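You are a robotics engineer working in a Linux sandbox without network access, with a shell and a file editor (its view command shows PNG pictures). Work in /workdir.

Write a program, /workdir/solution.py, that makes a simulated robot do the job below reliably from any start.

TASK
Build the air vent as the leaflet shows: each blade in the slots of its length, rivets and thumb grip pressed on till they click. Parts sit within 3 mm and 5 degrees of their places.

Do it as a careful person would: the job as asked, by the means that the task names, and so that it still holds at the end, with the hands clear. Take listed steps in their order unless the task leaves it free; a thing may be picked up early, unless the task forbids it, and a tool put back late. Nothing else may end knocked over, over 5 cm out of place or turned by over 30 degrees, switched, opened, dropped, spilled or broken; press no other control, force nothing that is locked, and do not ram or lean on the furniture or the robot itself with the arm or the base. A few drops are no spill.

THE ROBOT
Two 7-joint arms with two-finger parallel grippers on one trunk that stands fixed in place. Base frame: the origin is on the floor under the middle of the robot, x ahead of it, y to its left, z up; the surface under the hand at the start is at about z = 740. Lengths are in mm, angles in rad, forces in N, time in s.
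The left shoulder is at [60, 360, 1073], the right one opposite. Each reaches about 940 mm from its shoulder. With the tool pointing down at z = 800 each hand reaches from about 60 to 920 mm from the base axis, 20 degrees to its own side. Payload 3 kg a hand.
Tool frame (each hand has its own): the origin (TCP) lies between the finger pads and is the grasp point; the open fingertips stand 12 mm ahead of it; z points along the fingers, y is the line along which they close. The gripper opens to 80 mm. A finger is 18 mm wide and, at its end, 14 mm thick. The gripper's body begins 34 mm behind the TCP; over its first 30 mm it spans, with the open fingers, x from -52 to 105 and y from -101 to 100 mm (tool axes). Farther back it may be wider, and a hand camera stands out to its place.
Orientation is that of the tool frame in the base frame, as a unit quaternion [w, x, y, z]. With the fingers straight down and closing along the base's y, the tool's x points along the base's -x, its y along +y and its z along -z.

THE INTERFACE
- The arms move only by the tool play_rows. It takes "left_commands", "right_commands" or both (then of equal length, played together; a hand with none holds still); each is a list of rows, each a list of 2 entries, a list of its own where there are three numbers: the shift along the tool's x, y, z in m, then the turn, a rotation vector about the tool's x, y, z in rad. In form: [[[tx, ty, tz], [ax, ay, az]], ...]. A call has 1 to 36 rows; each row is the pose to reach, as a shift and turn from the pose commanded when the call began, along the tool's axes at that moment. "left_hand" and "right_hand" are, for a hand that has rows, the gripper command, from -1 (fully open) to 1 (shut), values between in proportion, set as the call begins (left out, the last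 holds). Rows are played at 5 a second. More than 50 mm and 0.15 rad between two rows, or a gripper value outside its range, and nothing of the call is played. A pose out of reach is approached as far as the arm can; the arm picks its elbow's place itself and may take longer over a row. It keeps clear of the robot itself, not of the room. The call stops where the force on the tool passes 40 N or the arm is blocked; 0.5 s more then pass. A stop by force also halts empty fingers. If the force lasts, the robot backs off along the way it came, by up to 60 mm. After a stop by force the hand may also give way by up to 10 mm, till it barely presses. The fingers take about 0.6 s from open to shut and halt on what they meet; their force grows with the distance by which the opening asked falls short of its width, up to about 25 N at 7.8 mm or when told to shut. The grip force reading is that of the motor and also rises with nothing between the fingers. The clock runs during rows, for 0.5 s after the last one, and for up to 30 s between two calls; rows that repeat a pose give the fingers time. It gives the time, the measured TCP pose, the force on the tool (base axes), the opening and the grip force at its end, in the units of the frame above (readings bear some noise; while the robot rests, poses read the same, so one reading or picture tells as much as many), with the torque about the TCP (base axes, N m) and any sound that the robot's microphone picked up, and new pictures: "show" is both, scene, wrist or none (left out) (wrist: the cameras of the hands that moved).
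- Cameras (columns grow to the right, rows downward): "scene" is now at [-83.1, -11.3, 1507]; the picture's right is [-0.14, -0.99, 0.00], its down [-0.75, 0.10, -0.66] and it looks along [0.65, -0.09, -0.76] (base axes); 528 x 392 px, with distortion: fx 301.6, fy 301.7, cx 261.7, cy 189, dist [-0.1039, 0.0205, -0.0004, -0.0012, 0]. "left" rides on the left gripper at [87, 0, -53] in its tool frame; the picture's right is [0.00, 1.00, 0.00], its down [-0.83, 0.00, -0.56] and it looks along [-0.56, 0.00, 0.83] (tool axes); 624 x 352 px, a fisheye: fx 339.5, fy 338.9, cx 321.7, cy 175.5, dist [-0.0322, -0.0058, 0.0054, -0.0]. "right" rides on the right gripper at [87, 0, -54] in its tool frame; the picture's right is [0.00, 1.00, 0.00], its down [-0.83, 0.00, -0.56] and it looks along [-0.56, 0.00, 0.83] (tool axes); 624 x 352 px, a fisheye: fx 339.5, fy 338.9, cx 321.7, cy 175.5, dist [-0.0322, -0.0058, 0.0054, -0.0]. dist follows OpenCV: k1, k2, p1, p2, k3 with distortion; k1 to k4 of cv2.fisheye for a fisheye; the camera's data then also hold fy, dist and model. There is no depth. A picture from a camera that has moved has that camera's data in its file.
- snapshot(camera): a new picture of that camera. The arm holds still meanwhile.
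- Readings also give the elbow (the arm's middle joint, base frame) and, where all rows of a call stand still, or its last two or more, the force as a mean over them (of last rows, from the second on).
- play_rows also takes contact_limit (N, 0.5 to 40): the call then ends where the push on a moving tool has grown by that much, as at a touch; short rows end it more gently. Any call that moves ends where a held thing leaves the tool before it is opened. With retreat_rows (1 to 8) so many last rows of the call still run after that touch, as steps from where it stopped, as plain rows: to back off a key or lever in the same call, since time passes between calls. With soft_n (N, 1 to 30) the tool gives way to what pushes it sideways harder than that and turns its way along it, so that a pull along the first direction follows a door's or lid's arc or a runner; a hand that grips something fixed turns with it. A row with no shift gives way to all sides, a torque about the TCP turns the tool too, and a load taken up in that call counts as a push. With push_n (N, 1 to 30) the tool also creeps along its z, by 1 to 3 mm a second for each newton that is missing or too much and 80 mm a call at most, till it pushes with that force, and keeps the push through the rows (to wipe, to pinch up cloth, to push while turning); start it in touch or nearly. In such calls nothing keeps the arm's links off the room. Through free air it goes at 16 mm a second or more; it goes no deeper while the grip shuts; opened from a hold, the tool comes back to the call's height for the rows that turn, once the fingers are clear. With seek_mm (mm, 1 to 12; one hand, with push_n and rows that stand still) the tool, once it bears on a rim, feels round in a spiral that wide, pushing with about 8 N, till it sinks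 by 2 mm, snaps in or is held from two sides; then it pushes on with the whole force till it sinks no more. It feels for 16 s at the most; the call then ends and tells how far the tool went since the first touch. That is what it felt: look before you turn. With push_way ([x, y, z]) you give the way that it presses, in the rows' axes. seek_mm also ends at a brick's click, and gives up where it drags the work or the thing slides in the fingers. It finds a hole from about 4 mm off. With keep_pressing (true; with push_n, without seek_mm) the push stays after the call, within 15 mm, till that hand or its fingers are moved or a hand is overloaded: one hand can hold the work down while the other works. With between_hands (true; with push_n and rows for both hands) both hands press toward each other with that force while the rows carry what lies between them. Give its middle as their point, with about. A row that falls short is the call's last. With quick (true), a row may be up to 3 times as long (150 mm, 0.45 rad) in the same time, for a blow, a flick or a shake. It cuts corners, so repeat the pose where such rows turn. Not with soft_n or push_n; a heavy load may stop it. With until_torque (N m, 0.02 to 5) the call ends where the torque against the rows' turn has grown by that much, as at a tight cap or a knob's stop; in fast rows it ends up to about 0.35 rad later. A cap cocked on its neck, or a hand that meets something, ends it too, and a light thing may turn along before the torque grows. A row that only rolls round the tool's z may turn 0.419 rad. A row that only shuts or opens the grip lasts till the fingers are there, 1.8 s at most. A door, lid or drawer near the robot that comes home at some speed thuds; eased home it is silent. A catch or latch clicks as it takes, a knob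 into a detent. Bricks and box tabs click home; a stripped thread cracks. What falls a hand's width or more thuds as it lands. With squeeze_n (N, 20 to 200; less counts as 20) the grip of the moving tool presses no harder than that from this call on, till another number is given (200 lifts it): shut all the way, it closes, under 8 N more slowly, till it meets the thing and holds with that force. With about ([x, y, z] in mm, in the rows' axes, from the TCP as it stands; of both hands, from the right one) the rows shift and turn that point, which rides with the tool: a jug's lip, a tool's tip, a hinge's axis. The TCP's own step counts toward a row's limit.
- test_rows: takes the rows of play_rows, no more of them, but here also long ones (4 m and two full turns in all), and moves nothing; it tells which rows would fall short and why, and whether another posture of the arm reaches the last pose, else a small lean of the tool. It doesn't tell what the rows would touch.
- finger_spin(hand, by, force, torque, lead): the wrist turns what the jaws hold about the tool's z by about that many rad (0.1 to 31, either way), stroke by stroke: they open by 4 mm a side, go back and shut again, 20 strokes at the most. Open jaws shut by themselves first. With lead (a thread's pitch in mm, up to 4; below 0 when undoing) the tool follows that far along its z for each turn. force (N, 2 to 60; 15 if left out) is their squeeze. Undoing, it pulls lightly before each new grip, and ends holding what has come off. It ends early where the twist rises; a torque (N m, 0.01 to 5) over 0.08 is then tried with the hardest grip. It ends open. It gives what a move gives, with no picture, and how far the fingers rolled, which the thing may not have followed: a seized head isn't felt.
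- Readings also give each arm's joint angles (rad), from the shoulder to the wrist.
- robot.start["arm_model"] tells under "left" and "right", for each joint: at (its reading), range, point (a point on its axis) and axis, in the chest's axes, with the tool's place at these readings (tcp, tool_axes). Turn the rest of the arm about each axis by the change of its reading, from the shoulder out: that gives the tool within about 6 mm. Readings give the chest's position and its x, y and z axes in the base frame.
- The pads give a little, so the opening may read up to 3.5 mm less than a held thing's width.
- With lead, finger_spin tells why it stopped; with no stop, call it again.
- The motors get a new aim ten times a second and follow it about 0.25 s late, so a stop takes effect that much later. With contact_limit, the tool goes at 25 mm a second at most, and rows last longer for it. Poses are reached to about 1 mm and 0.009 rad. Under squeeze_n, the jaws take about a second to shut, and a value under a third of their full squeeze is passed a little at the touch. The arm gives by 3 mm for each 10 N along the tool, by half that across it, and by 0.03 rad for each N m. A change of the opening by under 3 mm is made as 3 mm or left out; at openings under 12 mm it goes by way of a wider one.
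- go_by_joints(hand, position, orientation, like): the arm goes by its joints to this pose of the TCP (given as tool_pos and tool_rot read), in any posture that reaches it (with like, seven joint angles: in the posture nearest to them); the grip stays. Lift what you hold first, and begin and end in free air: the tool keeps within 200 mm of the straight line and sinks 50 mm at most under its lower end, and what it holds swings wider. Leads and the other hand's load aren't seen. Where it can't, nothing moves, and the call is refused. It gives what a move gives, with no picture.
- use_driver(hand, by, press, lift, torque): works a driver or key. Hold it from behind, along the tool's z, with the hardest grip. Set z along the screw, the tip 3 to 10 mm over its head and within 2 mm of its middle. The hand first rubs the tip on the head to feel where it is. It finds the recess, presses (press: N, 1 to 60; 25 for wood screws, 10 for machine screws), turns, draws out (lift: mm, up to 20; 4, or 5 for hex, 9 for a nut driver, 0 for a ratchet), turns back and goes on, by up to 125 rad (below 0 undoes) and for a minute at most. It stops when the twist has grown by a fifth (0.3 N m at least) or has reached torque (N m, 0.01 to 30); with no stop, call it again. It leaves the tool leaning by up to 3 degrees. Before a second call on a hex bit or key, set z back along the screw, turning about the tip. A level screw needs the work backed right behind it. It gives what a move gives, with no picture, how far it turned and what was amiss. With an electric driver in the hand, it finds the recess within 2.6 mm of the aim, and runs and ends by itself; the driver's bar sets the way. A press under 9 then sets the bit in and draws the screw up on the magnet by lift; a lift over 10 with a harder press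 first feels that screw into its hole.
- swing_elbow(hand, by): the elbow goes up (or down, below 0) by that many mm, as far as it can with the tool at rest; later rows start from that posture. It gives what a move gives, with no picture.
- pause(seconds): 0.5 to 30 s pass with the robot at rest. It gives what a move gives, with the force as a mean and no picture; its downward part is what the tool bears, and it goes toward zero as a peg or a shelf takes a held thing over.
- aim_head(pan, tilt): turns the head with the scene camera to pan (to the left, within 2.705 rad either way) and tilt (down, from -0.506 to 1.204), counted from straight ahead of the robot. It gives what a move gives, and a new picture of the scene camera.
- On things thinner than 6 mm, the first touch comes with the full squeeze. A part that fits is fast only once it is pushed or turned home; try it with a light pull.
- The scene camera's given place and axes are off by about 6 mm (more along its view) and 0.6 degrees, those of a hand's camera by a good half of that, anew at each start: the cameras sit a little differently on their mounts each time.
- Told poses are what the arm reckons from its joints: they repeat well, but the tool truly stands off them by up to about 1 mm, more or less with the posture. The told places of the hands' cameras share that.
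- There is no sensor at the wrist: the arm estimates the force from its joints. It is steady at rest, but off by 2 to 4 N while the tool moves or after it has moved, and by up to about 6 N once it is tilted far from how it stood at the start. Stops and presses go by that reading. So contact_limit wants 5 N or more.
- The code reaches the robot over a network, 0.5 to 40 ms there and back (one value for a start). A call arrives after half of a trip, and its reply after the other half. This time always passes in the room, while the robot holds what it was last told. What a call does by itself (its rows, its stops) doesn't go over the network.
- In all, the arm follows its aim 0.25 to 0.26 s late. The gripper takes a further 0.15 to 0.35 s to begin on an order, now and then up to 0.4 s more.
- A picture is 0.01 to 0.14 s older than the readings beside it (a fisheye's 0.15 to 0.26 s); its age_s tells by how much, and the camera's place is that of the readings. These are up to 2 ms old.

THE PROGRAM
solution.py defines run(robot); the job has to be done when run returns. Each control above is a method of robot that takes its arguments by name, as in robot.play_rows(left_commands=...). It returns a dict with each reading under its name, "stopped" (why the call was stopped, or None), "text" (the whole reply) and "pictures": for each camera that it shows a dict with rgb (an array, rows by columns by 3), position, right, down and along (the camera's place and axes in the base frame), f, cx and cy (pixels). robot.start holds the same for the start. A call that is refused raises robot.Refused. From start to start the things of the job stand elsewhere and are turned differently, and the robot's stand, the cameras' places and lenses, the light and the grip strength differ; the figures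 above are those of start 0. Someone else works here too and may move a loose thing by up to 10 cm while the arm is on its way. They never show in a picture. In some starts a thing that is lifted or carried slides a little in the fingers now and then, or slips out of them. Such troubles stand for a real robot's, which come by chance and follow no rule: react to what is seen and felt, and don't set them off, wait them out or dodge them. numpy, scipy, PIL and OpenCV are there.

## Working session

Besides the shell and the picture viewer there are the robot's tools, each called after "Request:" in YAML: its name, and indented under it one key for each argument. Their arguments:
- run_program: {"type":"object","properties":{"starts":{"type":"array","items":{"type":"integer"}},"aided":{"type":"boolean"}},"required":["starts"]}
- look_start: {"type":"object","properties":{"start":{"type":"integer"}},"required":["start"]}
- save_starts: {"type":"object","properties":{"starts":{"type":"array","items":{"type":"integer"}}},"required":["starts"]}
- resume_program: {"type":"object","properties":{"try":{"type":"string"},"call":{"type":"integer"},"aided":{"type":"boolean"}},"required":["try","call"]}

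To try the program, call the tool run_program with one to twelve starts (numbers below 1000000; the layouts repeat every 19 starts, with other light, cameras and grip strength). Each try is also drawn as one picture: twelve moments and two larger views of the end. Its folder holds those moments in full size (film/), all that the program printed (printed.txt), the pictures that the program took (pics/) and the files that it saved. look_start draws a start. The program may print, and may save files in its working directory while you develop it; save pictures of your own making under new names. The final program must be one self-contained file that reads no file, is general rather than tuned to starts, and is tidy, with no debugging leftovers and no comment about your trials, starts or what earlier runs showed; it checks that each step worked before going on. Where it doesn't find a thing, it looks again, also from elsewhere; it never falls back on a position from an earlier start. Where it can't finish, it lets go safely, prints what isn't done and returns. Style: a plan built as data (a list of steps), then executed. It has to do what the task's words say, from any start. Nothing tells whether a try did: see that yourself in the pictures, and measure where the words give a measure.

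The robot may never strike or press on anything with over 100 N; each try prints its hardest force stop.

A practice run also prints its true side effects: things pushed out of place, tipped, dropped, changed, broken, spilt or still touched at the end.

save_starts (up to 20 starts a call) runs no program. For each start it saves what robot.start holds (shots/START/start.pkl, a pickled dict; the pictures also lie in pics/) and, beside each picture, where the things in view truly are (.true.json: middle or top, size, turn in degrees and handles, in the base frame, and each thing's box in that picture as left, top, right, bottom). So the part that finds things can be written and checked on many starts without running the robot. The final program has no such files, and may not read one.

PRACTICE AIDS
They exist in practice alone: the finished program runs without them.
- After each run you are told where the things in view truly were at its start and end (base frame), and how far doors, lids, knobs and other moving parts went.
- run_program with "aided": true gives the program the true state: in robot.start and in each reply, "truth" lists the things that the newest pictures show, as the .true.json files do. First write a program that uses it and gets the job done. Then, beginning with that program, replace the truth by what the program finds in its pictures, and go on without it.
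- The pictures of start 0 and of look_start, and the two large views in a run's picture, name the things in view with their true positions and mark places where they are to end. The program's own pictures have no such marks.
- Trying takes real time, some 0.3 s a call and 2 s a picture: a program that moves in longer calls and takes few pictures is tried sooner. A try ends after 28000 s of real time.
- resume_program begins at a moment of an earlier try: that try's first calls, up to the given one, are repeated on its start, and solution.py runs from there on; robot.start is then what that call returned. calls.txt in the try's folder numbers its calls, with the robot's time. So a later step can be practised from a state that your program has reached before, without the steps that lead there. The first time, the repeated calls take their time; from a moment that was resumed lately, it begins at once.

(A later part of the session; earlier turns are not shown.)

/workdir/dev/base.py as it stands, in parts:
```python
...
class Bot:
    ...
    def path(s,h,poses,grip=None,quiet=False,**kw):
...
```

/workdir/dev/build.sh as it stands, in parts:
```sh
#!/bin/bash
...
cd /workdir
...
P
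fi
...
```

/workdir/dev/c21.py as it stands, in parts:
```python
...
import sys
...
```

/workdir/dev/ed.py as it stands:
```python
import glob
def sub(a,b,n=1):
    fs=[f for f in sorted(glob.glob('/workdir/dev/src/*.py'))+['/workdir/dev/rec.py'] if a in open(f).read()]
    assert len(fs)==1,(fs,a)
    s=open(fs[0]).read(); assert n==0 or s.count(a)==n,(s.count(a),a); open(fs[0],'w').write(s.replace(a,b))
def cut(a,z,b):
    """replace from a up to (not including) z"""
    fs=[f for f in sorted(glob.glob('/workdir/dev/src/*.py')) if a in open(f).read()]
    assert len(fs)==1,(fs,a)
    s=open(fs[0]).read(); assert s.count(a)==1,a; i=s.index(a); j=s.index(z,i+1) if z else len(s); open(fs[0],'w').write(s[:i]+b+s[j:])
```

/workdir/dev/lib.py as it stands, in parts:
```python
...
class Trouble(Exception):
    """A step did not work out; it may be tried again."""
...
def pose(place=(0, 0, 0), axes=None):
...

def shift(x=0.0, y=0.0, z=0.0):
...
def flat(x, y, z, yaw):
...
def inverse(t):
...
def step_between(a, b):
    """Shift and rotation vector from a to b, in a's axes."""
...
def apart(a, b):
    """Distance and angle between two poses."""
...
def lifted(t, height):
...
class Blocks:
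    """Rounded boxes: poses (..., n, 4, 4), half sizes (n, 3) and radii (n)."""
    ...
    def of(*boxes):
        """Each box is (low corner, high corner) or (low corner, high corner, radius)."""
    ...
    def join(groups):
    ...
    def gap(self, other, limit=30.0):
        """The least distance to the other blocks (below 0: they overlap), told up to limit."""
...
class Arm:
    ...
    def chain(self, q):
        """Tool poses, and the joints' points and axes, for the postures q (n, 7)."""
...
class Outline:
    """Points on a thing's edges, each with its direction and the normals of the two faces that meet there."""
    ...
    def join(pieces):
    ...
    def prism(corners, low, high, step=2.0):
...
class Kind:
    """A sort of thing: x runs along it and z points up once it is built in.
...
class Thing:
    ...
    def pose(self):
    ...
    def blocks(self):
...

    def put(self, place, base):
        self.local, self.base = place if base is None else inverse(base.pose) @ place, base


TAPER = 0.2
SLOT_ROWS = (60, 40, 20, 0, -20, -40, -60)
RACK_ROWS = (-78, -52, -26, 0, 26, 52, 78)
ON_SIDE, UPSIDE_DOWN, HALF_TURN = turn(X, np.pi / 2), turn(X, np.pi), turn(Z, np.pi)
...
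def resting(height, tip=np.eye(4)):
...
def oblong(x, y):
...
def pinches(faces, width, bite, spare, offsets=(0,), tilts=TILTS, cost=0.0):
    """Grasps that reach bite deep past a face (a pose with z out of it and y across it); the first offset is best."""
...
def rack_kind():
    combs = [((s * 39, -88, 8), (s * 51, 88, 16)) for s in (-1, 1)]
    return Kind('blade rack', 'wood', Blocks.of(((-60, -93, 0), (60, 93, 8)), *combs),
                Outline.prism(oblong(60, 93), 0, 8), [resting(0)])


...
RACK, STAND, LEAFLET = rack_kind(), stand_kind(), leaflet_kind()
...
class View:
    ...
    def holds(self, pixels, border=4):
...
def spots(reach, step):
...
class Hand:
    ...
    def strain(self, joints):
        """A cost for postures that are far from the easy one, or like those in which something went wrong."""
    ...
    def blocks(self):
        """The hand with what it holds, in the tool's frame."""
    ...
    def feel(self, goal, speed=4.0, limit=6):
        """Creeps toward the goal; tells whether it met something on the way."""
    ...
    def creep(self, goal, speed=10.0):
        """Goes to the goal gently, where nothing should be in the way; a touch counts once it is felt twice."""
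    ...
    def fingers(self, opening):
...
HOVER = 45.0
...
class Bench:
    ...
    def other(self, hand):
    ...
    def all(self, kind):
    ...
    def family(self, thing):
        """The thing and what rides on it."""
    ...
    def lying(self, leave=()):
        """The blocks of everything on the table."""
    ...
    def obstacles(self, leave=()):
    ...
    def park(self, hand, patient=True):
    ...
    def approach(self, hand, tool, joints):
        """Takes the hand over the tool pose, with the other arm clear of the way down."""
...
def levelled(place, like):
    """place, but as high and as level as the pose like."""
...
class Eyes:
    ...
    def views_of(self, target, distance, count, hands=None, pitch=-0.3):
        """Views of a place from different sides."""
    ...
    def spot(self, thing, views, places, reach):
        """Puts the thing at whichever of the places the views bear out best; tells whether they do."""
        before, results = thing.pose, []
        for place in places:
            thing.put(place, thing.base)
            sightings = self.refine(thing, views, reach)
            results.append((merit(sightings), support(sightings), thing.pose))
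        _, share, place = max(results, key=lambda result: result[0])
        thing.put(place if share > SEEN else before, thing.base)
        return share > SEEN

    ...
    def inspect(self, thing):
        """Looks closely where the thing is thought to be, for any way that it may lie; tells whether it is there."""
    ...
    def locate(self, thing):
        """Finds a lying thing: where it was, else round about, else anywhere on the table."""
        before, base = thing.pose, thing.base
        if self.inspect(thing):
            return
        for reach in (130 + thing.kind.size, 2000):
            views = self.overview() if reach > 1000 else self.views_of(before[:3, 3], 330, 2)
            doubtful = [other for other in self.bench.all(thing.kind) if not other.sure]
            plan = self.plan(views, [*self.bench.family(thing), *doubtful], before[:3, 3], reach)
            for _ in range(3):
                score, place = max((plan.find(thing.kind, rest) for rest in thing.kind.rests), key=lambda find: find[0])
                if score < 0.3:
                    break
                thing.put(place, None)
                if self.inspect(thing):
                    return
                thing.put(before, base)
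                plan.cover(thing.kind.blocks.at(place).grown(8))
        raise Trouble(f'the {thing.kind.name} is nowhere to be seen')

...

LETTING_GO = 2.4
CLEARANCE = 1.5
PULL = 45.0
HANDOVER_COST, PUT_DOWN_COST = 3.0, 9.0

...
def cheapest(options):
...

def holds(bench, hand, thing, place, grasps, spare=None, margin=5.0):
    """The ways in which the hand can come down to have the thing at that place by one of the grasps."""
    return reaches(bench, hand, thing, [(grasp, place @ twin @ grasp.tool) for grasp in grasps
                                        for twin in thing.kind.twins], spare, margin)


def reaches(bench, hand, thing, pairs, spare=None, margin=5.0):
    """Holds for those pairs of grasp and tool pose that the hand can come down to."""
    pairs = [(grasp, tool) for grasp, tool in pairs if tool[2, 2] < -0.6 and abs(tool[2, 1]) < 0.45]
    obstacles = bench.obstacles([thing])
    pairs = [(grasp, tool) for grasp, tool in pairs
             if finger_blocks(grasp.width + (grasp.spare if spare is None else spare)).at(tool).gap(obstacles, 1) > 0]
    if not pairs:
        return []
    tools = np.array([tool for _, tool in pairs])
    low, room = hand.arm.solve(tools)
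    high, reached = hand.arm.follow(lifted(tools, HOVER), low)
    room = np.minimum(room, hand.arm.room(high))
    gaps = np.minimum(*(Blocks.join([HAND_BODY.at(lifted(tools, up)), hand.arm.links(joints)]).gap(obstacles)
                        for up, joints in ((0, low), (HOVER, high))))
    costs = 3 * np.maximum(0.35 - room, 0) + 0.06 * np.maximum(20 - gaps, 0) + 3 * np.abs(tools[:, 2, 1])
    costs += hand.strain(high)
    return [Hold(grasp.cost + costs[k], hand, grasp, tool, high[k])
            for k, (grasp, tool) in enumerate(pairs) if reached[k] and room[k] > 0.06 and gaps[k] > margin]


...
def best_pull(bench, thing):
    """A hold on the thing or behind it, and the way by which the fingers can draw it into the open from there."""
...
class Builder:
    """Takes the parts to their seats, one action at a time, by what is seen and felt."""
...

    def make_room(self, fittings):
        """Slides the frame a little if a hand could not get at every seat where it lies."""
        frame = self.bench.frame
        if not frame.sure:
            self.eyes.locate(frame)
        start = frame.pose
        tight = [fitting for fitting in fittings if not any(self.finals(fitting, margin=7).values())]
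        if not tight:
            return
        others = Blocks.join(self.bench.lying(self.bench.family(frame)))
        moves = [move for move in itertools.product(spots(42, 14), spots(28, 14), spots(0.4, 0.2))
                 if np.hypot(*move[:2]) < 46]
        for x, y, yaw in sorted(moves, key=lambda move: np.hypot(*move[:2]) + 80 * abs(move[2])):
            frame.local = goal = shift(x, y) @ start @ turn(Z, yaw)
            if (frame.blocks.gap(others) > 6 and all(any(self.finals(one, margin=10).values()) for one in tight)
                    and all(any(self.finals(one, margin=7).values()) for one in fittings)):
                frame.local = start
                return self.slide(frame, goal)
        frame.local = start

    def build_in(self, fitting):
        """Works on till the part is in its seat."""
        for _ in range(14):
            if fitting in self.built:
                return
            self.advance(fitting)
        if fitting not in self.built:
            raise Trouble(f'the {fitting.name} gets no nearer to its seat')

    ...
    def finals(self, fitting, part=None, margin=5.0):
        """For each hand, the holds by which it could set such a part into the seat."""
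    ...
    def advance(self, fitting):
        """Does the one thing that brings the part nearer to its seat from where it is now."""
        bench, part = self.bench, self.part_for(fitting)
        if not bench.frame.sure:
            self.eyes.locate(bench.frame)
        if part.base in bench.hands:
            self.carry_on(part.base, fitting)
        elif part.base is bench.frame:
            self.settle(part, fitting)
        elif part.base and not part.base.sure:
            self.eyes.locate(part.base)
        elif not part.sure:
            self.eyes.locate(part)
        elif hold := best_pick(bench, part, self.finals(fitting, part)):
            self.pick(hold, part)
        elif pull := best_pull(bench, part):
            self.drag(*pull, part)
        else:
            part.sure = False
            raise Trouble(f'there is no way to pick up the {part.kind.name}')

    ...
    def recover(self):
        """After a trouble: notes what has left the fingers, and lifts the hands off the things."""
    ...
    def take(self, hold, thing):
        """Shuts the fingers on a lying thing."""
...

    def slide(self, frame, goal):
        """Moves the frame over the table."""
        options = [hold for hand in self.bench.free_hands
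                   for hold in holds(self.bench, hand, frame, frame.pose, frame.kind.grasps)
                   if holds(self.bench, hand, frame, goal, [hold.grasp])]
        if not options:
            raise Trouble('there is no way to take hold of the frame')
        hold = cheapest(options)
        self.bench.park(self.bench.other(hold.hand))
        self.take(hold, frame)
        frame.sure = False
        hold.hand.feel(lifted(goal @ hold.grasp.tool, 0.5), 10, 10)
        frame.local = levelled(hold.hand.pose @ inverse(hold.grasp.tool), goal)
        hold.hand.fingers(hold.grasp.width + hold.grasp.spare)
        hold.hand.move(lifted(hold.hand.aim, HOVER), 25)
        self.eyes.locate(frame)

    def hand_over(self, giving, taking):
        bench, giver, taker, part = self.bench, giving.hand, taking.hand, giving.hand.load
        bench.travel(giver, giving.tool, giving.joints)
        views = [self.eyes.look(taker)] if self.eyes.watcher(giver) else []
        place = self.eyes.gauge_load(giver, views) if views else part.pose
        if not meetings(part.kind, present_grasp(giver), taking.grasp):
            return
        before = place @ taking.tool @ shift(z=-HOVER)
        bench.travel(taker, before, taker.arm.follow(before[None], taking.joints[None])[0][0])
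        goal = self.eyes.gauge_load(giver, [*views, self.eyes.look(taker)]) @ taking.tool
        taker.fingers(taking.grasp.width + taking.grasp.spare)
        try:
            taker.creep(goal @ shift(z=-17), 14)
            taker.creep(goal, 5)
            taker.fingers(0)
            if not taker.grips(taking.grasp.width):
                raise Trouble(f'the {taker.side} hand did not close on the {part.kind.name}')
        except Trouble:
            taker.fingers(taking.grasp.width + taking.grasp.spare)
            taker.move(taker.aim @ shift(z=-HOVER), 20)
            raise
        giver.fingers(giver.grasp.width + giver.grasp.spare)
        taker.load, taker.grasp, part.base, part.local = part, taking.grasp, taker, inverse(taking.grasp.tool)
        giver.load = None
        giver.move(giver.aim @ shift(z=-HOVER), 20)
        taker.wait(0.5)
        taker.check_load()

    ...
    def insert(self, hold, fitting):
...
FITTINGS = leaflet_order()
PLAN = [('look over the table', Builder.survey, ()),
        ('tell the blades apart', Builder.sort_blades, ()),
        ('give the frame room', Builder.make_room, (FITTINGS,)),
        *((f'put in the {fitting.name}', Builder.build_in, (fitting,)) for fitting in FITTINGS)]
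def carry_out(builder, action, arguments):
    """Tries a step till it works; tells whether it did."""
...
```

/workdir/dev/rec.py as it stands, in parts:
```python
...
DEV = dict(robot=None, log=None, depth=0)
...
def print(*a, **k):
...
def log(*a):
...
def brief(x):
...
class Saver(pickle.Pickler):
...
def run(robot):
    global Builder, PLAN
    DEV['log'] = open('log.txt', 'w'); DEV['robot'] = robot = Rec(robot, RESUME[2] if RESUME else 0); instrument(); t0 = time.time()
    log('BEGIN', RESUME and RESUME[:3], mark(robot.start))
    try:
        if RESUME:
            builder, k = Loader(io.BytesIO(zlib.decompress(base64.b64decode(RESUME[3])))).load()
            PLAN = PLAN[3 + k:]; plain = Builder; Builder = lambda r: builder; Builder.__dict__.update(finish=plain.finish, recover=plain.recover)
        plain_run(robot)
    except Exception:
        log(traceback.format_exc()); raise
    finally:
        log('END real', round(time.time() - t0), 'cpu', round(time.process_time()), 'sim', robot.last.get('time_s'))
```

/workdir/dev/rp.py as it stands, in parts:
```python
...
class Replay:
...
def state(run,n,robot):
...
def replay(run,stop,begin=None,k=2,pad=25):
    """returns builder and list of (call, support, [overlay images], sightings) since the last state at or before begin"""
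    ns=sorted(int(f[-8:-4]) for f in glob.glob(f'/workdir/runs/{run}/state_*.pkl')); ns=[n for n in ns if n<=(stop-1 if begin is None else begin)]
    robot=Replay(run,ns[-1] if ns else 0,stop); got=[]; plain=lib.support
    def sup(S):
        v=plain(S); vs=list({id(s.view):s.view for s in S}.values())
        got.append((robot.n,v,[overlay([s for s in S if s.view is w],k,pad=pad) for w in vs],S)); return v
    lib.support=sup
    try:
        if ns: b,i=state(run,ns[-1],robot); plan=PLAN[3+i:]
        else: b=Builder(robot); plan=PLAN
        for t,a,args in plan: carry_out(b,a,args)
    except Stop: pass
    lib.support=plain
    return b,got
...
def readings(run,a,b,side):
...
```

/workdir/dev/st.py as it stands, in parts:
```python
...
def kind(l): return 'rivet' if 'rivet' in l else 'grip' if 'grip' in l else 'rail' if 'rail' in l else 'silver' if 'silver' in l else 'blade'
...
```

```bash
cd /workdir && sed -n 196,225p runs/021_start36/log.txt | cut -c1-200; echo; sed -n 100,112p runs/022_start45/log.txt | cut -c1-200; echo;  sed -n 158,184p runs/022_start68/log.txt | cut -c1-200; cd dev; python3 - <<'E'
from rp import *
readings('021_start36',566,577,'right'); print(); readings('022_start45',276,295,'left'); print(); readings('022_start68',455,467,'left')
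E
```

```text
532  locate rivet@(768.5,-334.0,746.5 45.0)
538   spot True rivet@(766.3,-332.8,746.5 42.3) 0.89/179 0.89/179 0.45/182
538  pick right cost 4.2 w5.4 (756.0,-321.5,754.1 132.3) tilt 0.00 rivet@(766.3,-332.8,746.5 42.3)
543   spot False rivet@(766.3,-332.8,746.5 42.3) 0.00/96
543   TROUBLE in pick the rivet is not where it was
543  PRINT Trouble: the rivet is not where it was.
543  recover
545  locate rivet@(766.3,-332.8,746.5 42.3)
551   spot False rivet@(766.3,-332.8,746.5 42.3) 0.00/173 0.42/176
565   spot True rivet@(787.2,-278.0,746.5 -5.3) 0.84/184 0.84/184 0.41/184
565  pick right cost 9.9 w13 (787.2,-278.0,754.1 -95.3) tilt 0.00 rivet@(787.2,-278.0,746.5 -5.3)
569   spot True rivet@(787.9,-278.6,746.5 -4.9) 0.99/79
574  put_down right cost 4.2 w13 (360.0,-50.0,755.6 -135.0) tilt 0.00
576   >> go_by_joints stopped (right hand): the held thing left the tool; the commanded pose is now the measured one [[0.9, -0.8, 0.6], [0.3, -0.9, 0.4]]
576   TROUBLE in put_down the right hand was stopped: stopped (right hand): the held thing left the tool; the commanded pose is now the measured one
576  PRINT Trouble: the right hand was stopped: stopped (right hand): the held thing left the tool; the commanded pose is now the measured one.
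576  recover
578   PRINT The rivet has left the fingers.
578  locate rivet@(749.4,-281.8,746.5 0.0)
587   spot True rivet@(753.2,-292.1,745.0 13.8) 0.10/188 0.73/181
587  pick right cost 3.7 w5.4 (753.2,-292.1,765.4 -121.2) tilt 0.00 rivet@(753.2,-292.1,745.0 13.8)
592   spot True rivet@(753.9,-293.3,745.0 18.0) 0.92/96
597  hand_over right cost 0.0 w5.4 (360.0,-250.0,920.0 180.0) tilt 1.57 left cost 0.0 w13 (0.0,0.0,9.6 -0.0) tilt 0.00
602   gauge_load (359.6,-229.2,919.3 -90.2) slip [-0.5 -0.  -0.   0.3 -3.6  0. ] 0.81/51
606   gauge_load (359.9,-229.2,919.4 90.0) slip [-0.5 -0.  -0.   0.2 21.5  0. ] 0.84/109
613  insert left cost 0.1 w13 (621.3,-27.8,778.6 94.4) tilt 0.00 rivet at the narrow end of the second keeper rail
622    spot True frame@(547.9,-95.0,754.0 90.6) 0.75/572
622   gauge_seat right (546.7,-13.5,758.2 169.7) slip [ 0.5 -0.1  0.4  0.5  2.   0. ] 0.85/114
628    spot True frame@(547.8,-94.9,754.0 90.6) 0.77/538
628   gauge_seat right (547.1,-13.4,758.2 169.6) slip [ 0.6 -0.   0.2 -0.1  9.2  0. ] 0.74/108

269     spot True frame@(459.3,-18.9,754.0 168.7) 0.88/1039
269    misfit 1.24 [-0.1  0.2 -0.9 36.3  1.4  0.7] 0.87/359
269  PRINT Done: put in the black 137 mm blade.
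269  locate keeper rail@(378.5,-174.0,744.5 0.0)
276   spot True keeper rail@(378.4,-172.9,744.5 2.5) 0.82/558 0.82/558 0.35/558
276   spot True rivet@(496.8,-188.7,746.5 -97.9) 0.97/163
276  pick left cost 0.1 w16 (378.4,-172.9,757.1 2.5) tilt 0.00 keeper rail@(378.4,-172.9,744.5 2.5)
281   spot True keeper rail@(378.7,-172.8,744.5 2.6) 0.95/217
286  insert left cost 0.1 w16 (538.7,-34.9,775.9 90.0) tilt 0.00 first keeper rail
292    spot True frame@(459.7,-18.8,754.0 168.5) 0.95/817
292   gauge_seat right (459.7,-18.8,755.1 168.5) slip [-0.2 -0.1  2.1  0.   8.  -0.4] 0.77/391
294   >> play_rows stopped in row 17 (left hand): the held thing left the tool; the commanded pose is now the measured one [[0.1, 0.8, -0.6], [-1.5, 0.3, 1.1]]
299    spot True frame@(459.3,-18.9,754.0 168.7) 0.75/676

433     spot True frame@(519.7,26.8,754.0 173.7) 0.87/494
433    misfit 1.61 [-0.1 -0.2  0.9 -5.9 60.2 -0.2] 0.87/77
433  PRINT Done: put in the rivet at the wide end of the first keeper rail.
433  locate rivet@(738.5,-314.0,746.5 -45.0)
441   spot True rivet@(736.5,-314.1,746.5 -45.0) 0.88/176 0.87/176 0.40/184
441  pick right cost 5.2 w5.4 (747.3,-303.3,754.1 -135.0) tilt 0.00 rivet@(736.5,-314.1,746.5 -45.0)
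446   spot True rivet@(736.5,-314.2,746.5 -45.1) 0.95/81
451  hand_over right cost 0.0 w5.4 (510.0,-200.0,805.0 90.0) tilt 0.89 left cost 0.0 w13 (0.0,0.0,10.5 180.0) tilt 0.20
455   gauge_load (510.2,-184.5,811.1 -89.9) slip [-0.4 -0.   0.1 -0.   1.4 -0. ] 0.87/47
458   gauge_load (510.2,-184.5,811.0 -89.9) slip [-0.5 -0.   0.1  0.  20.6  0.1] 0.91/103
465  insert left cost 0.0 w13 (593.6,93.2,779.5 110.0) tilt 0.20 rivet at the narrow end of the first keeper rail
466   >> go_by_joints stopped (left hand): the held thing left the tool; the commanded pose is now the measured one [[0.2, 2.5, -1.2], [0.2, -0.4, 1.3]]
466   TROUBLE in insert the left hand was stopped: stopped (left hand): the held thing left the tool; the commanded pose is now the measured one
466  PRINT Trouble: the left hand was stopped: stopped (left hand): the held thing left the tool; the commanded pose is now the measured one.
466  recover
467   PRINT The rivet has left the fingers.
468  locate rivet@(555.8,-101.5,746.5 0.0)
476   spot True rivet@(563.7,-85.1,745.0 43.9) 0.25/173 0.76/184
476   spot True frame@(519.2,26.7,754.0 173.8) 0.92/418
476  pick right cost 3.7 w5.4 (563.7,-85.1,765.4 -91.1) tilt 0.00 rivet@(563.7,-85.1,745.0 43.9)
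479   spot True rivet@(563.8,-85.4,745.0 34.5) 0.87/97
484  hand_over right cost 0.0 w5.4 (610.0,-200.0,920.0 180.0) tilt 1.57 left cost 0.0 w13 (0.0,0.0,9.6 -0.0) tilt 0.00
490   gauge_load (610.2,-179.0,918.6 105.7) slip [-0.9 -0.   0.3  0.2  9.7 -0. ] 0.67/53
494   gauge_load (609.4,-179.1,918.8 98.4) slip [-0.8 -0.   0.2  0.2 19.3 -0. ] 0.69/112
501  insert left cost 0.1 w13 (593.0,93.1,778.6 125.1) tilt 0.00 rivet at the narrow end of the first keeper rail
510    spot True frame@(518.5,26.9,754.0 173.7) 0.92/406
510   gauge_seat right (599.4,18.0,758.1 -85.1) slip [ 0.   0.   0.4 -0.2 17.3  0. ] 0.83/106
566 go_by  0 [735.7, -302.4, 933.4] 80.0 0.1 [2.3, -0.6, -1.6] 1011.5
567 go_by  0 [787.0, -278.6, 799.4] 80.0 0.0 [-0.2, -1.2, -0.7] 1015.4
568 pause  0 [787.0, -278.3, 799.3] 80.0 0.1 [-0.3, -0.9, -0.7] 1016.8
570 play_ 0.42500000000000004 1 [787.0, -278.3, 799.3] 22.8 0.0 [-0.2, -1.1, -0.7] 1019.4
571 play_  11 [788.0, -278.6, 771.0] 22.8 0.2 [0.2, -0.8, -0.4] 1022.1
572 play_  17 [787.8, -278.3, 754.3] 22.8 0.0 [0.4, -0.8, -1.0] 1026.0
573 play_ 1.0 1 [787.8, -278.3, 754.3] 11.8 37.0 [0.5, -0.9, -1.1] 1027.2
574 play_  9 [788.2, -279.3, 799.2] 11.8 36.9 [0.4, -0.4, -1.7] 1029.5
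575 go_by  0 [788.0, -278.8, 798.9] 11.8 37.3 [-0.6, -1.4, 0.4] 1033.6
576 go_by  0 [749.4, -281.6, 811.7] 0.0 28.7 [0.3, -0.9, 0.4] 1035.2
577 pause  0 [749.3, -281.7, 810.0] 0.0 28.6 [0.9, -1.9, -1.0] 1036.2

277 go_by  0 [429.9, 359.4, 1219.4] 80.1 0.1 [1.1, 0.7, -0.3] 478.8
278 go_by  0 [549.1, 117.8, 1052.3] 80.1 0.1 [1.4, 1.3, -0.7] 480.7
279 go_by  0 [378.5, -173.0, 802.3] 80.1 0.0 [0.2, 1.3, -0.2] 482.6
280 pause  0 [378.7, -172.8, 802.3] 80.1 0.1 [0.3, 1.4, -0.1] 483.9
282 play_ 0.35 1 [378.7, -172.8, 802.3] 26.1 0.1 [0.3, 1.4, -0.1] 485.9
283 play_  11 [379.1, -172.9, 774.0] 26.1 0.0 [0.0, 1.5, -0.4] 488.6
284 play_  17 [379.3, -172.5, 757.5] 26.1 0.1 [-0.9, 0.7, 1.0] 492.5
285 play_ 1.0 1 [379.2, -172.5, 757.5] 15.0 31.3 [-0.8, 0.8, 0.7] 493.6
286 play_  9 [378.4, -172.9, 802.3] 15.0 31.7 [0.2, 0.8, -1.4] 495.9
287 go_by  0 [538.2, -35.1, 820.5] 15.0 30.9 [0.1, 0.8, -0.3] 498.2
288 go_by  0 [538.4, -34.8, 820.5] 15.0 30.6 [-0.4, 0.6, -0.5] 502.1
289 pause  0 [538.4, -34.9, 820.5] 15.0 30.9 [-0.4, 0.6, -0.5] 503.4
291 pause  0 [538.4, -34.9, 820.5] 15.0 30.8 [-0.4, 0.6, -0.6] 504.7
293 play_  1 [539.6, -34.7, 820.4] 15.0 31.1 [0.1, -0.1, -0.4] 506.8
294 play_  18 [539.0, -35.0, 787.7] 0.0 22.5 [0.1, 0.8, -0.6] 510.5
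295 play_  3 [539.0, -34.9, 784.7] 0.0 22.9 [-1.3, 0.0, -0.3] 511.6

456 go_by  0 [510.2, -143.0, 848.0] 79.8 0.0 [-0.2, 2.1, -1.2] 837.5
457 pause  0 [510.1, -143.0, 848.0] 79.8 0.1 [-0.2, 2.0, -1.2] 838.8
459 play_ 0.475 1 [510.1, -143.0, 848.0] 21.2 0.0 [-0.3, 2.0, -1.3] 842.8
460 play_  11 [510.3, -165.2, 830.9] 21.2 0.0 [-0.2, 1.0, -1.2] 845.5
461 play_  17 [510.1, -177.6, 819.5] 21.2 0.1 [1.3, 1.0, -0.1] 849.4
462 play_ 1.0 1 [510.1, -177.6, 819.6] 11.6 35.9 [1.3, 1.1, 0.1] 850.5
463 play_  0 [510.1, -177.6, 819.5] 11.6 35.6 [1.2, 1.1, 0.0] 851.4
464 play_  0 [510.1, -177.6, 819.6] 11.6 35.9 [1.2, 1.3, 0.0] 854.4
465 pause  0 [510.1, -177.6, 819.6] 11.6 36.2 [1.2, 1.3, -0.1] 855.4
466 go_by  0 [557.3, -93.8, 823.2] 0.0 27.0 [0.2, 2.5, -1.2] 857.1
467 pause  0 [555.6, -96.9, 823.2] 0.0 26.9 [0.6, 1.0, -0.5] 858.1
```

```bash
cd /workdir && cp -r dev/src dev/src_023pre && python3 - <<'E'
import sys; sys.path.insert(0,'/workdir/dev')
from ed import *
# twins kept the way round that they were
sub('''    def put(self, place, base):
        self.local, self.base = place if base is None else inverse(base.pose) @ place, base
''','''    def put(self, place, base):
        self.local, self.base = place if base is None else inverse(base.pose) @ place, base

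    def least_turned(self, place):
        """Of the poses in which the thing looks as it does at that place, the one turned least from its own."""
        return min((place @ twin for twin in self.kind.twins), key=lambda twin: apart(twin, self.pose)[1])
''')
sub('''        for place in places:
            thing.put(place, thing.base)
''','''        for place in [thing.least_turned(place) for place in places]:
            thing.put(place, thing.base)
''')
sub('''                thing.put(place, None)
                if self.inspect(thing):''','''                thing.put(thing.least_turned(place), None)
                if self.inspect(thing):''')
sub('''    return Kind('blade rack', 'wood', Blocks.of(((-60, -93, 0), (60, 93, 8)), *combs),
                Outline.prism(oblong(60, 93), 0, 8), [resting(0)])''','''    by_blades = [grasp for row in RACK_ROWS
                 for grasp in pinches([shift(0, row, 28)], 4, 7.3, 8, tilts=(0,), cost=abs(row) / 80)]
    return Kind('blade rack', 'wood', Blocks.of(((-60, -93, 0), (60, 93, 8)), *combs),
                Outline.prism(oblong(60, 93), 0, 8), [resting(0)], by_blades)''')
sub('def holds(bench, hand, thing, place, grasps, spare=None, margin=5.0):','def holds(bench, hand, thing, place, grasps, spare=None, margin=LEAST_GAP):')
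sub('def reaches(bench, hand, thing, pairs, spare=None, margin=5.0):','def reaches(bench, hand, thing, pairs, spare=None, margin=LEAST_GAP):')
sub('''    obstacles = bench.obstacles([thing])
    pairs''','''    obstacles = bench.obstacles(bench.family(thing))
    pairs''')
sub('''    costs += hand.strain(high)
''','''    costs += 0.8 * np.maximum(6 - gaps, 0) + hand.strain(high)
''')
sub('''LETTING_GO = 2.4
CLEARANCE = 1.5
PULL = 45.0
''','''LETTING_GO = 2.4   # how much wider than a part the fingers need to open to leave it
LEAST_GAP = 2.5    # between the arm and anything that it works beside
CLEARANCE = 1.5    # of a load over the table that it is to be laid on
PULL = 45.0        # how far a part is drawn over the table at a time
''')
cut('''    def make_room(self, fittings):''','''    def build_in(''','''    def free_rack(self):
        """Slides the rack a little, across its blades, if a hand could not get at every blade where it lies."""
        bench, (rack,) = self.bench, self.bench.all(RACK)

        def pickable(blade, margin):
            return any(holds(bench, hand, blade, blade.pose, blade.kind.grasps, margin=margin) for hand in bench.hands)

        self.make_room(rack, [(0, y, 0) for y in spots(40, 10)], bench.family(rack)[1:], pickable)

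    def free_frame(self, fittings):
        """Slides the frame a little if a hand could not get at every seat where it lies."""
        moves = [move for move in itertools.product(spots(42, 14), spots(28, 14), spots(0.4, 0.2))
                 if np.hypot(*move[:2]) < 46]
        self.make_room(self.bench.frame, moves, fittings,
                       lambda fitting, margin: any(self.finals(fitting, margin=margin).values()))

    def make_room(self, thing, moves, needs, is_met):
        """Makes the least of the moves (x, y, yaw in the thing's axes) by which all the needs are met, if any is not."""
        if not thing.sure:
            self.eyes.locate(thing)
        unmet = [need for need in needs if not is_met(need, 7)]
        start, others = thing.pose, Blocks.join(self.bench.lying(self.bench.family(thing)))
        for x, y, yaw in sorted(moves, key=lambda move: np.hypot(*move[:2]) + 80 * abs(move[2])) if unmet else ():
            thing.local = goal = start @ flat(x, y, 0, yaw)
            roomy = (all(member.blocks.gap(others) > 6 for member in self.bench.family(thing))
                     and all(is_met(need, 10) for need in unmet) and all(is_met(need, 7) for need in needs))
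            thing.local = start
            if roomy:
                return self.slide(thing, goal)

''')
cut('''    def slide(self, frame, goal):''','''    def hand_over(''','''    def slide(self, thing, goal):
        """Moves the frame or the rack over the table."""
        move = goal @ inverse(thing.pose)
        hold = cheapest([hold for hand in self.bench.free_hands
                         for hold in holds(self.bench, hand, thing, thing.pose, thing.kind.grasps)
                         if reaches(self.bench, hand, thing, [(hold.grasp, move @ hold.tool)])])
        if not hold:
            raise Trouble(f'there is no way to take hold of the {thing.kind.name}')
        hand, tool = hold.hand, inverse(thing.pose) @ hold.tool
        self.bench.park(self.bench.other(hand))
        self.take(hold, thing)
        thing.sure = False
        hand.feel(lifted(goal @ tool, 0.5), 10, 10)
        thing.local = levelled(hand.pose @ inverse(tool), goal)
        hand.fingers(hold.grasp.width + hold.grasp.spare)
        hand.move(lifted(hand.aim, HOVER), 25)
        self.eyes.locate(thing)

''')
sub('''        elif pull := best_pull(bench, part):''','''        elif pull := not part.base and best_pull(bench, part):''')
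sub('''        ('give the frame room', Builder.make_room, (FITTINGS,)),''','''        ('give the rack room', Builder.free_rack, ()),
        ('give the frame room', Builder.free_frame, (FITTINGS,)),''')
sub("PLAN = PLAN[3 + k:]","PLAN = PLAN[4 + k:]")
E
sed -i 's/PLAN\[3+i:\]/PLAN[4+i:]/' dev/rp.py; grep -n "3+" dev/c*.py | head; dev/build.sh dev/e0.py
```

```text
2316 solution.py
```

```bash
cd /workdir && python3 - <<'E'
import sys; sys.path.insert(0,'/workdir/dev')
from ed import *
sub("itertools.product(spots(42, 14), spots(28, 14), spots(0.4, 0.2))","itertools.product(spots(42, 14), spots(42, 14), spots(0.4, 0.2))")
E
dev/build.sh dev/e0.py && cat > dev/c36.py <<'E'
from c21 import *
import time
seen={}
def slide(self,thing,goal): print('   slide',thing.kind.name,(step_between(thing.pose,goal)*[1,1,1,57,57,57]).round(),(goal-thing.pose)[:2,3].round())
for d in sorted(glob.glob('/workdir/runs/02[012]_start*'))[::-1]:
    run=d.split('/')[-1]; L=int(run.split('start')[1])%19
    ns=sorted(int(f[-8:-4]) for f in glob.glob(f'{d}/state_*.pkl'))
    if L in seen or not ns: continue
    b,i=state(run,ns[0],Replay.__new__(Replay)); seen[L]=run; be=b.bench
    class Done(Exception): pass
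    def take(hold,thing): print('      by',hold.hand.side,round(hold.cost,1),(inverse(thing.pose)@hold.tool)[:3,3].round()); raise Done
    b.take=take; be.park=lambda h:None; plain=b.slide
    def sl(t,g): slide(b,t,g); plain(t,g)
    b.slide=sl
    t0=time.time(); print(L,run)
    for f in (b.free_rack,lambda:b.free_frame(FITTINGS)):
        try: f()
        except Done: pass
    if time.time()-t0>3: print('   ',round(time.time()-t0),'s')
E
cd dev && python3 c36.py; grep -l " slide " ../runs/02*/log.txt
```

```text
2316 solution.py
11 022_start68
9 022_start66
2 022_start59
0 022_start57
16 022_start54
15 022_start53
8 022_start46
7 022_start45
6 022_start44
   slide blade rack [ 0. 10.  0.  0.  0.  0.] [-10.   3.]
      by left 0.1 [ 0.  0. 33.]
    3 s
5 022_start43
4 022_start42
3 022_start41
12 021_start50
1 021_start39
18 021_start37
17 021_start36
14 021_start33
13 021_start32
10 020_start29
../runs/020_start21/log.txt
../runs/021_start40/log.txt
../runs/022_start59/log.txt
```

```bash
cd /workdir && cat dev/vw.py; grep -n "locate\|misfit" runs/022_start44/log.txt | sed -n 1,40p | cut -c1-120
```

```text
"""vw.py run call call ... : the snapshots at these calls"""
from rp import *
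run=sys.argv[1]; r=Replay(run,0,0); ims=[]
for c in map(int,sys.argv[2:]):
    while r.cs[c-r.off][0]!='snapshot': c+=1
    p=list(r.cs[c-r.off][2]['pictures'].items())[0]; im=bright(p[1]['rgb'])[::-1,::-1].copy()
    cv2.putText(im,f'{c} {p[0]}',(5,20),0,0.6,(255,255,0),2); ims.append(im)
show(ims,h=352,width=1260)
23:81    misfit 0.61 [  0.    0.2   0.3 -11.4   2.   -0.7] 0.63/580
36:113    misfit 1.21 [-0.2  0.1 -0.9  3.5 -3.2 -1.4] 0.62/556
49:144    misfit 0.54 [ -0.2  -0.2   0.2 -17.7   0.3  -1.2] 0.83/533
61:175    misfit 1.22 [  0.6   0.3   0.4 -16.    7.1  -0.5] 0.66/540
65:186  locate black 153 mm blade@(663.4,145.0,758.3 74.3)
77:221  locate black 153 mm blade@(368.5,200.0,750.0 180.0)
87:256  locate black 153 mm blade@(368.5,200.0,750.0 180.0)
100:296    misfit 0.69 [  0.2   0.3  -0.2 -15.4   3.7  -0.4] 0.80/479
107:301  locate blade rack@(598.6,209.5,740.0 74.4)
109:307  locate black 145 mm blade@(599.5,255.0,758.0 56.0)
122:345    misfit 0.40 [  0.3  -0.1   0.  -13.5   2.3  -0.8] 0.75/447
135:376    misfit inf [   -1.2    -0.2     0.1    12.     -4.3 -3140.9] 0.43/349
139:378  locate black 137 mm blade@(532.2,-92.3,752.1 -177.2)
144:388  locate black 137 mm blade@(530.8,-92.3,750.0 4.8)
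149:396  locate black 137 mm blade@(527.7,9.7,750.0 -176.8)
154:405  locate black 137 mm blade@(530.5,7.4,750.0 -177.6)
159:413  locate black 137 mm blade@(526.1,7.2,750.0 -177.5)
164:421  locate black 137 mm blade@(519.0,-96.0,750.0 2.0)
169:430  locate black 137 mm blade@(547.0,-93.3,750.0 2.4)
```

```bash
cd /workdir/dev && python3 vw.py 022_start44 379 383 389 392 50 55
```

```text
(no output)
```

View /workdir/pics/a.png

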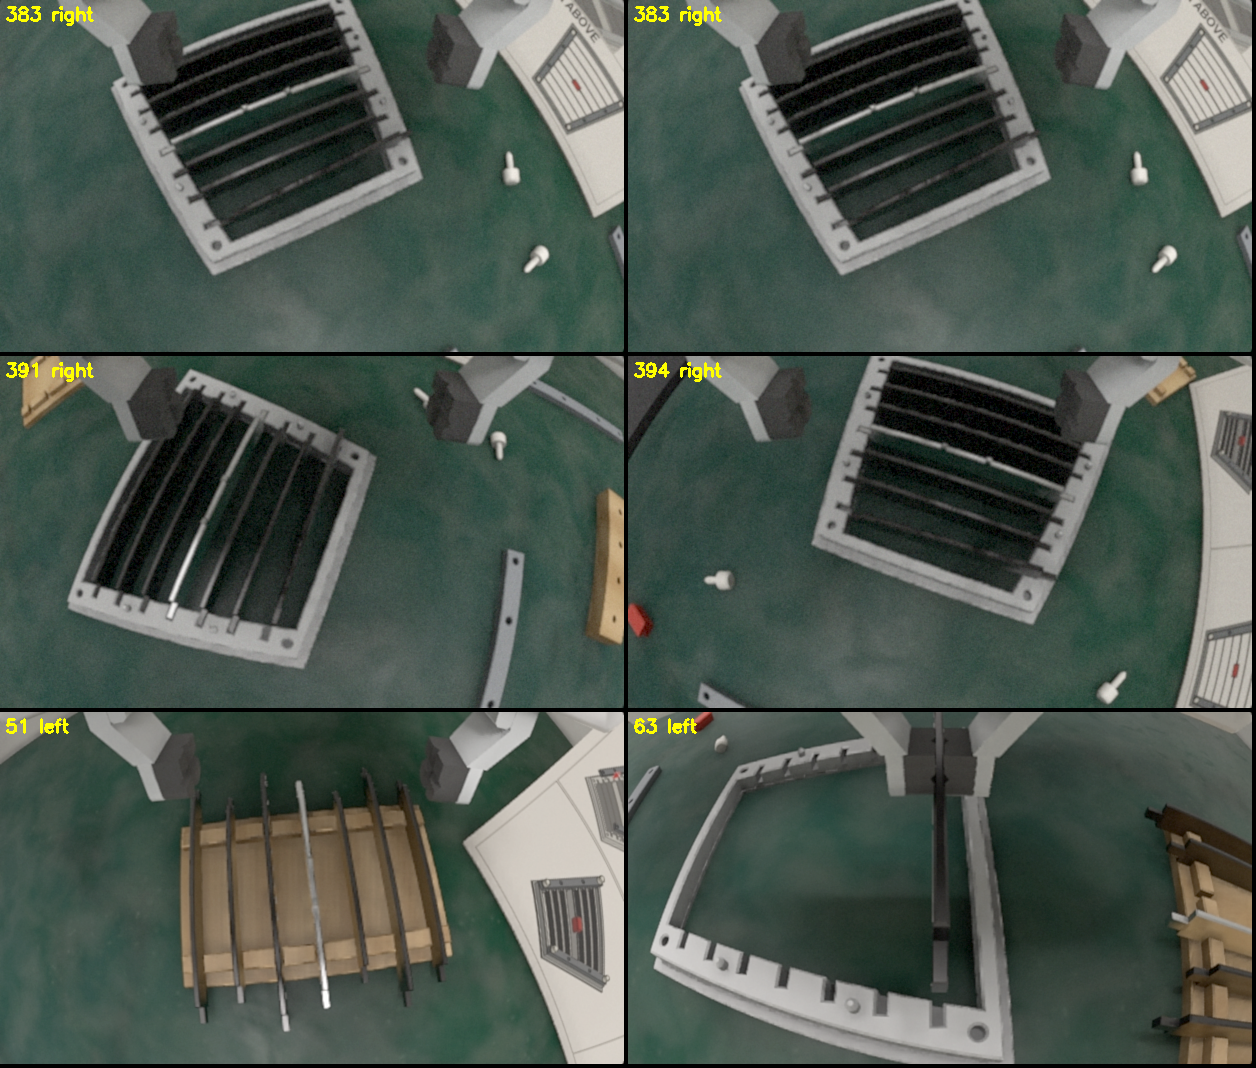

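```bash
cd /workdir && cat > dev/e7.py <<'E'

# ---- dataset of parts let fall over the frame and the rack
CLASSES = (*CLASSES, View)
class Dropped(Exception): pass
def let_fall(self, hold, share):
    hand = hold.hand; above = lifted(hold.tool, HOVER)
    if share >= 1:
        self.bench.approach(hand, hold.tool, hold.joints)
        hand.creep(lifted(hand.aim, -(share - 1) * 100))
    elif share > 0.05:
        joints = hand.joints + share * (hold.joints - hand.joints)
        tool = hand.arm.chain(joints[None])[0][0]
        self.bench.approach(hand, lifted(tool, max(0, above[2, 3] - tool[2, 3]) - HOVER), joints)
    hand.fingers(hand.grasp.width + 4); hand.fingers(0)
def sample(builder, fitting, share, k):
    def insert(hold, fitting): let_fall(builder, hold, share); raise Dropped
    builder.insert = insert
    try: carry_out(builder, Builder.build_in, (fitting,))
    except Dropped: pass
    del builder.insert
    held = [h.load for h in builder.bench.hands if h.load]
    if not held: return
    lost = held[0]; was = lost.pose; builder.recover()
    views = builder.eyes.views_of(lost.pose[:3, 3], 200 + lost.kind.size, 4)
    truth = DEV['robot'].last.get('truth')
    for v in views: v.smooth = None
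    with open(f'drop_{k}.pkl', 'wb') as out: Saver(out).dump((builder, FITTINGS.index(fitting), lost, was, share, views, truth))
    log('SAMPLE', k, fitting.name, share, brief(was))
    builder.bench.things.remove(lost)
def plain_run(robot):
    rng = np.random.default_rng(int(abs(sum(robot.start['left_tool_pos']) * 10)))
    builder = Builder(robot); k = int(rng.integers(0, 6))
    for title, action, arguments in PLAN[:4 + k]:
        if not carry_out(builder, action, arguments): return
    sample(builder, FITTINGS[k], rng.uniform(0.55, 1.2), 0)
    sample(builder, FITTINGS[k + 1], rng.uniform(0, 0.55), 1)
    if rng.random() < 0.6: sample(builder, FITTINGS[7], rng.uniform(0.7, 1.2), 2)
    carry_out(builder, Builder.finish, ())
Builder.advance.__name__
E
python3 - <<'E'
s=open('/workdir/dev/e7.py').read().replace("Builder.advance.__name__\n","")
s=s.replace("    builder.insert = insert\n","    plain = Builder.insert; Builder.insert = lambda self, hold, fitting: insert(hold, fitting)\n").replace("    del builder.insert\n","    Builder.insert = plain\n")
open('/workdir/dev/e7.py','w').write(s)
E
dev/build.sh dev/e7.py
```

```text
2353 solution.py
```

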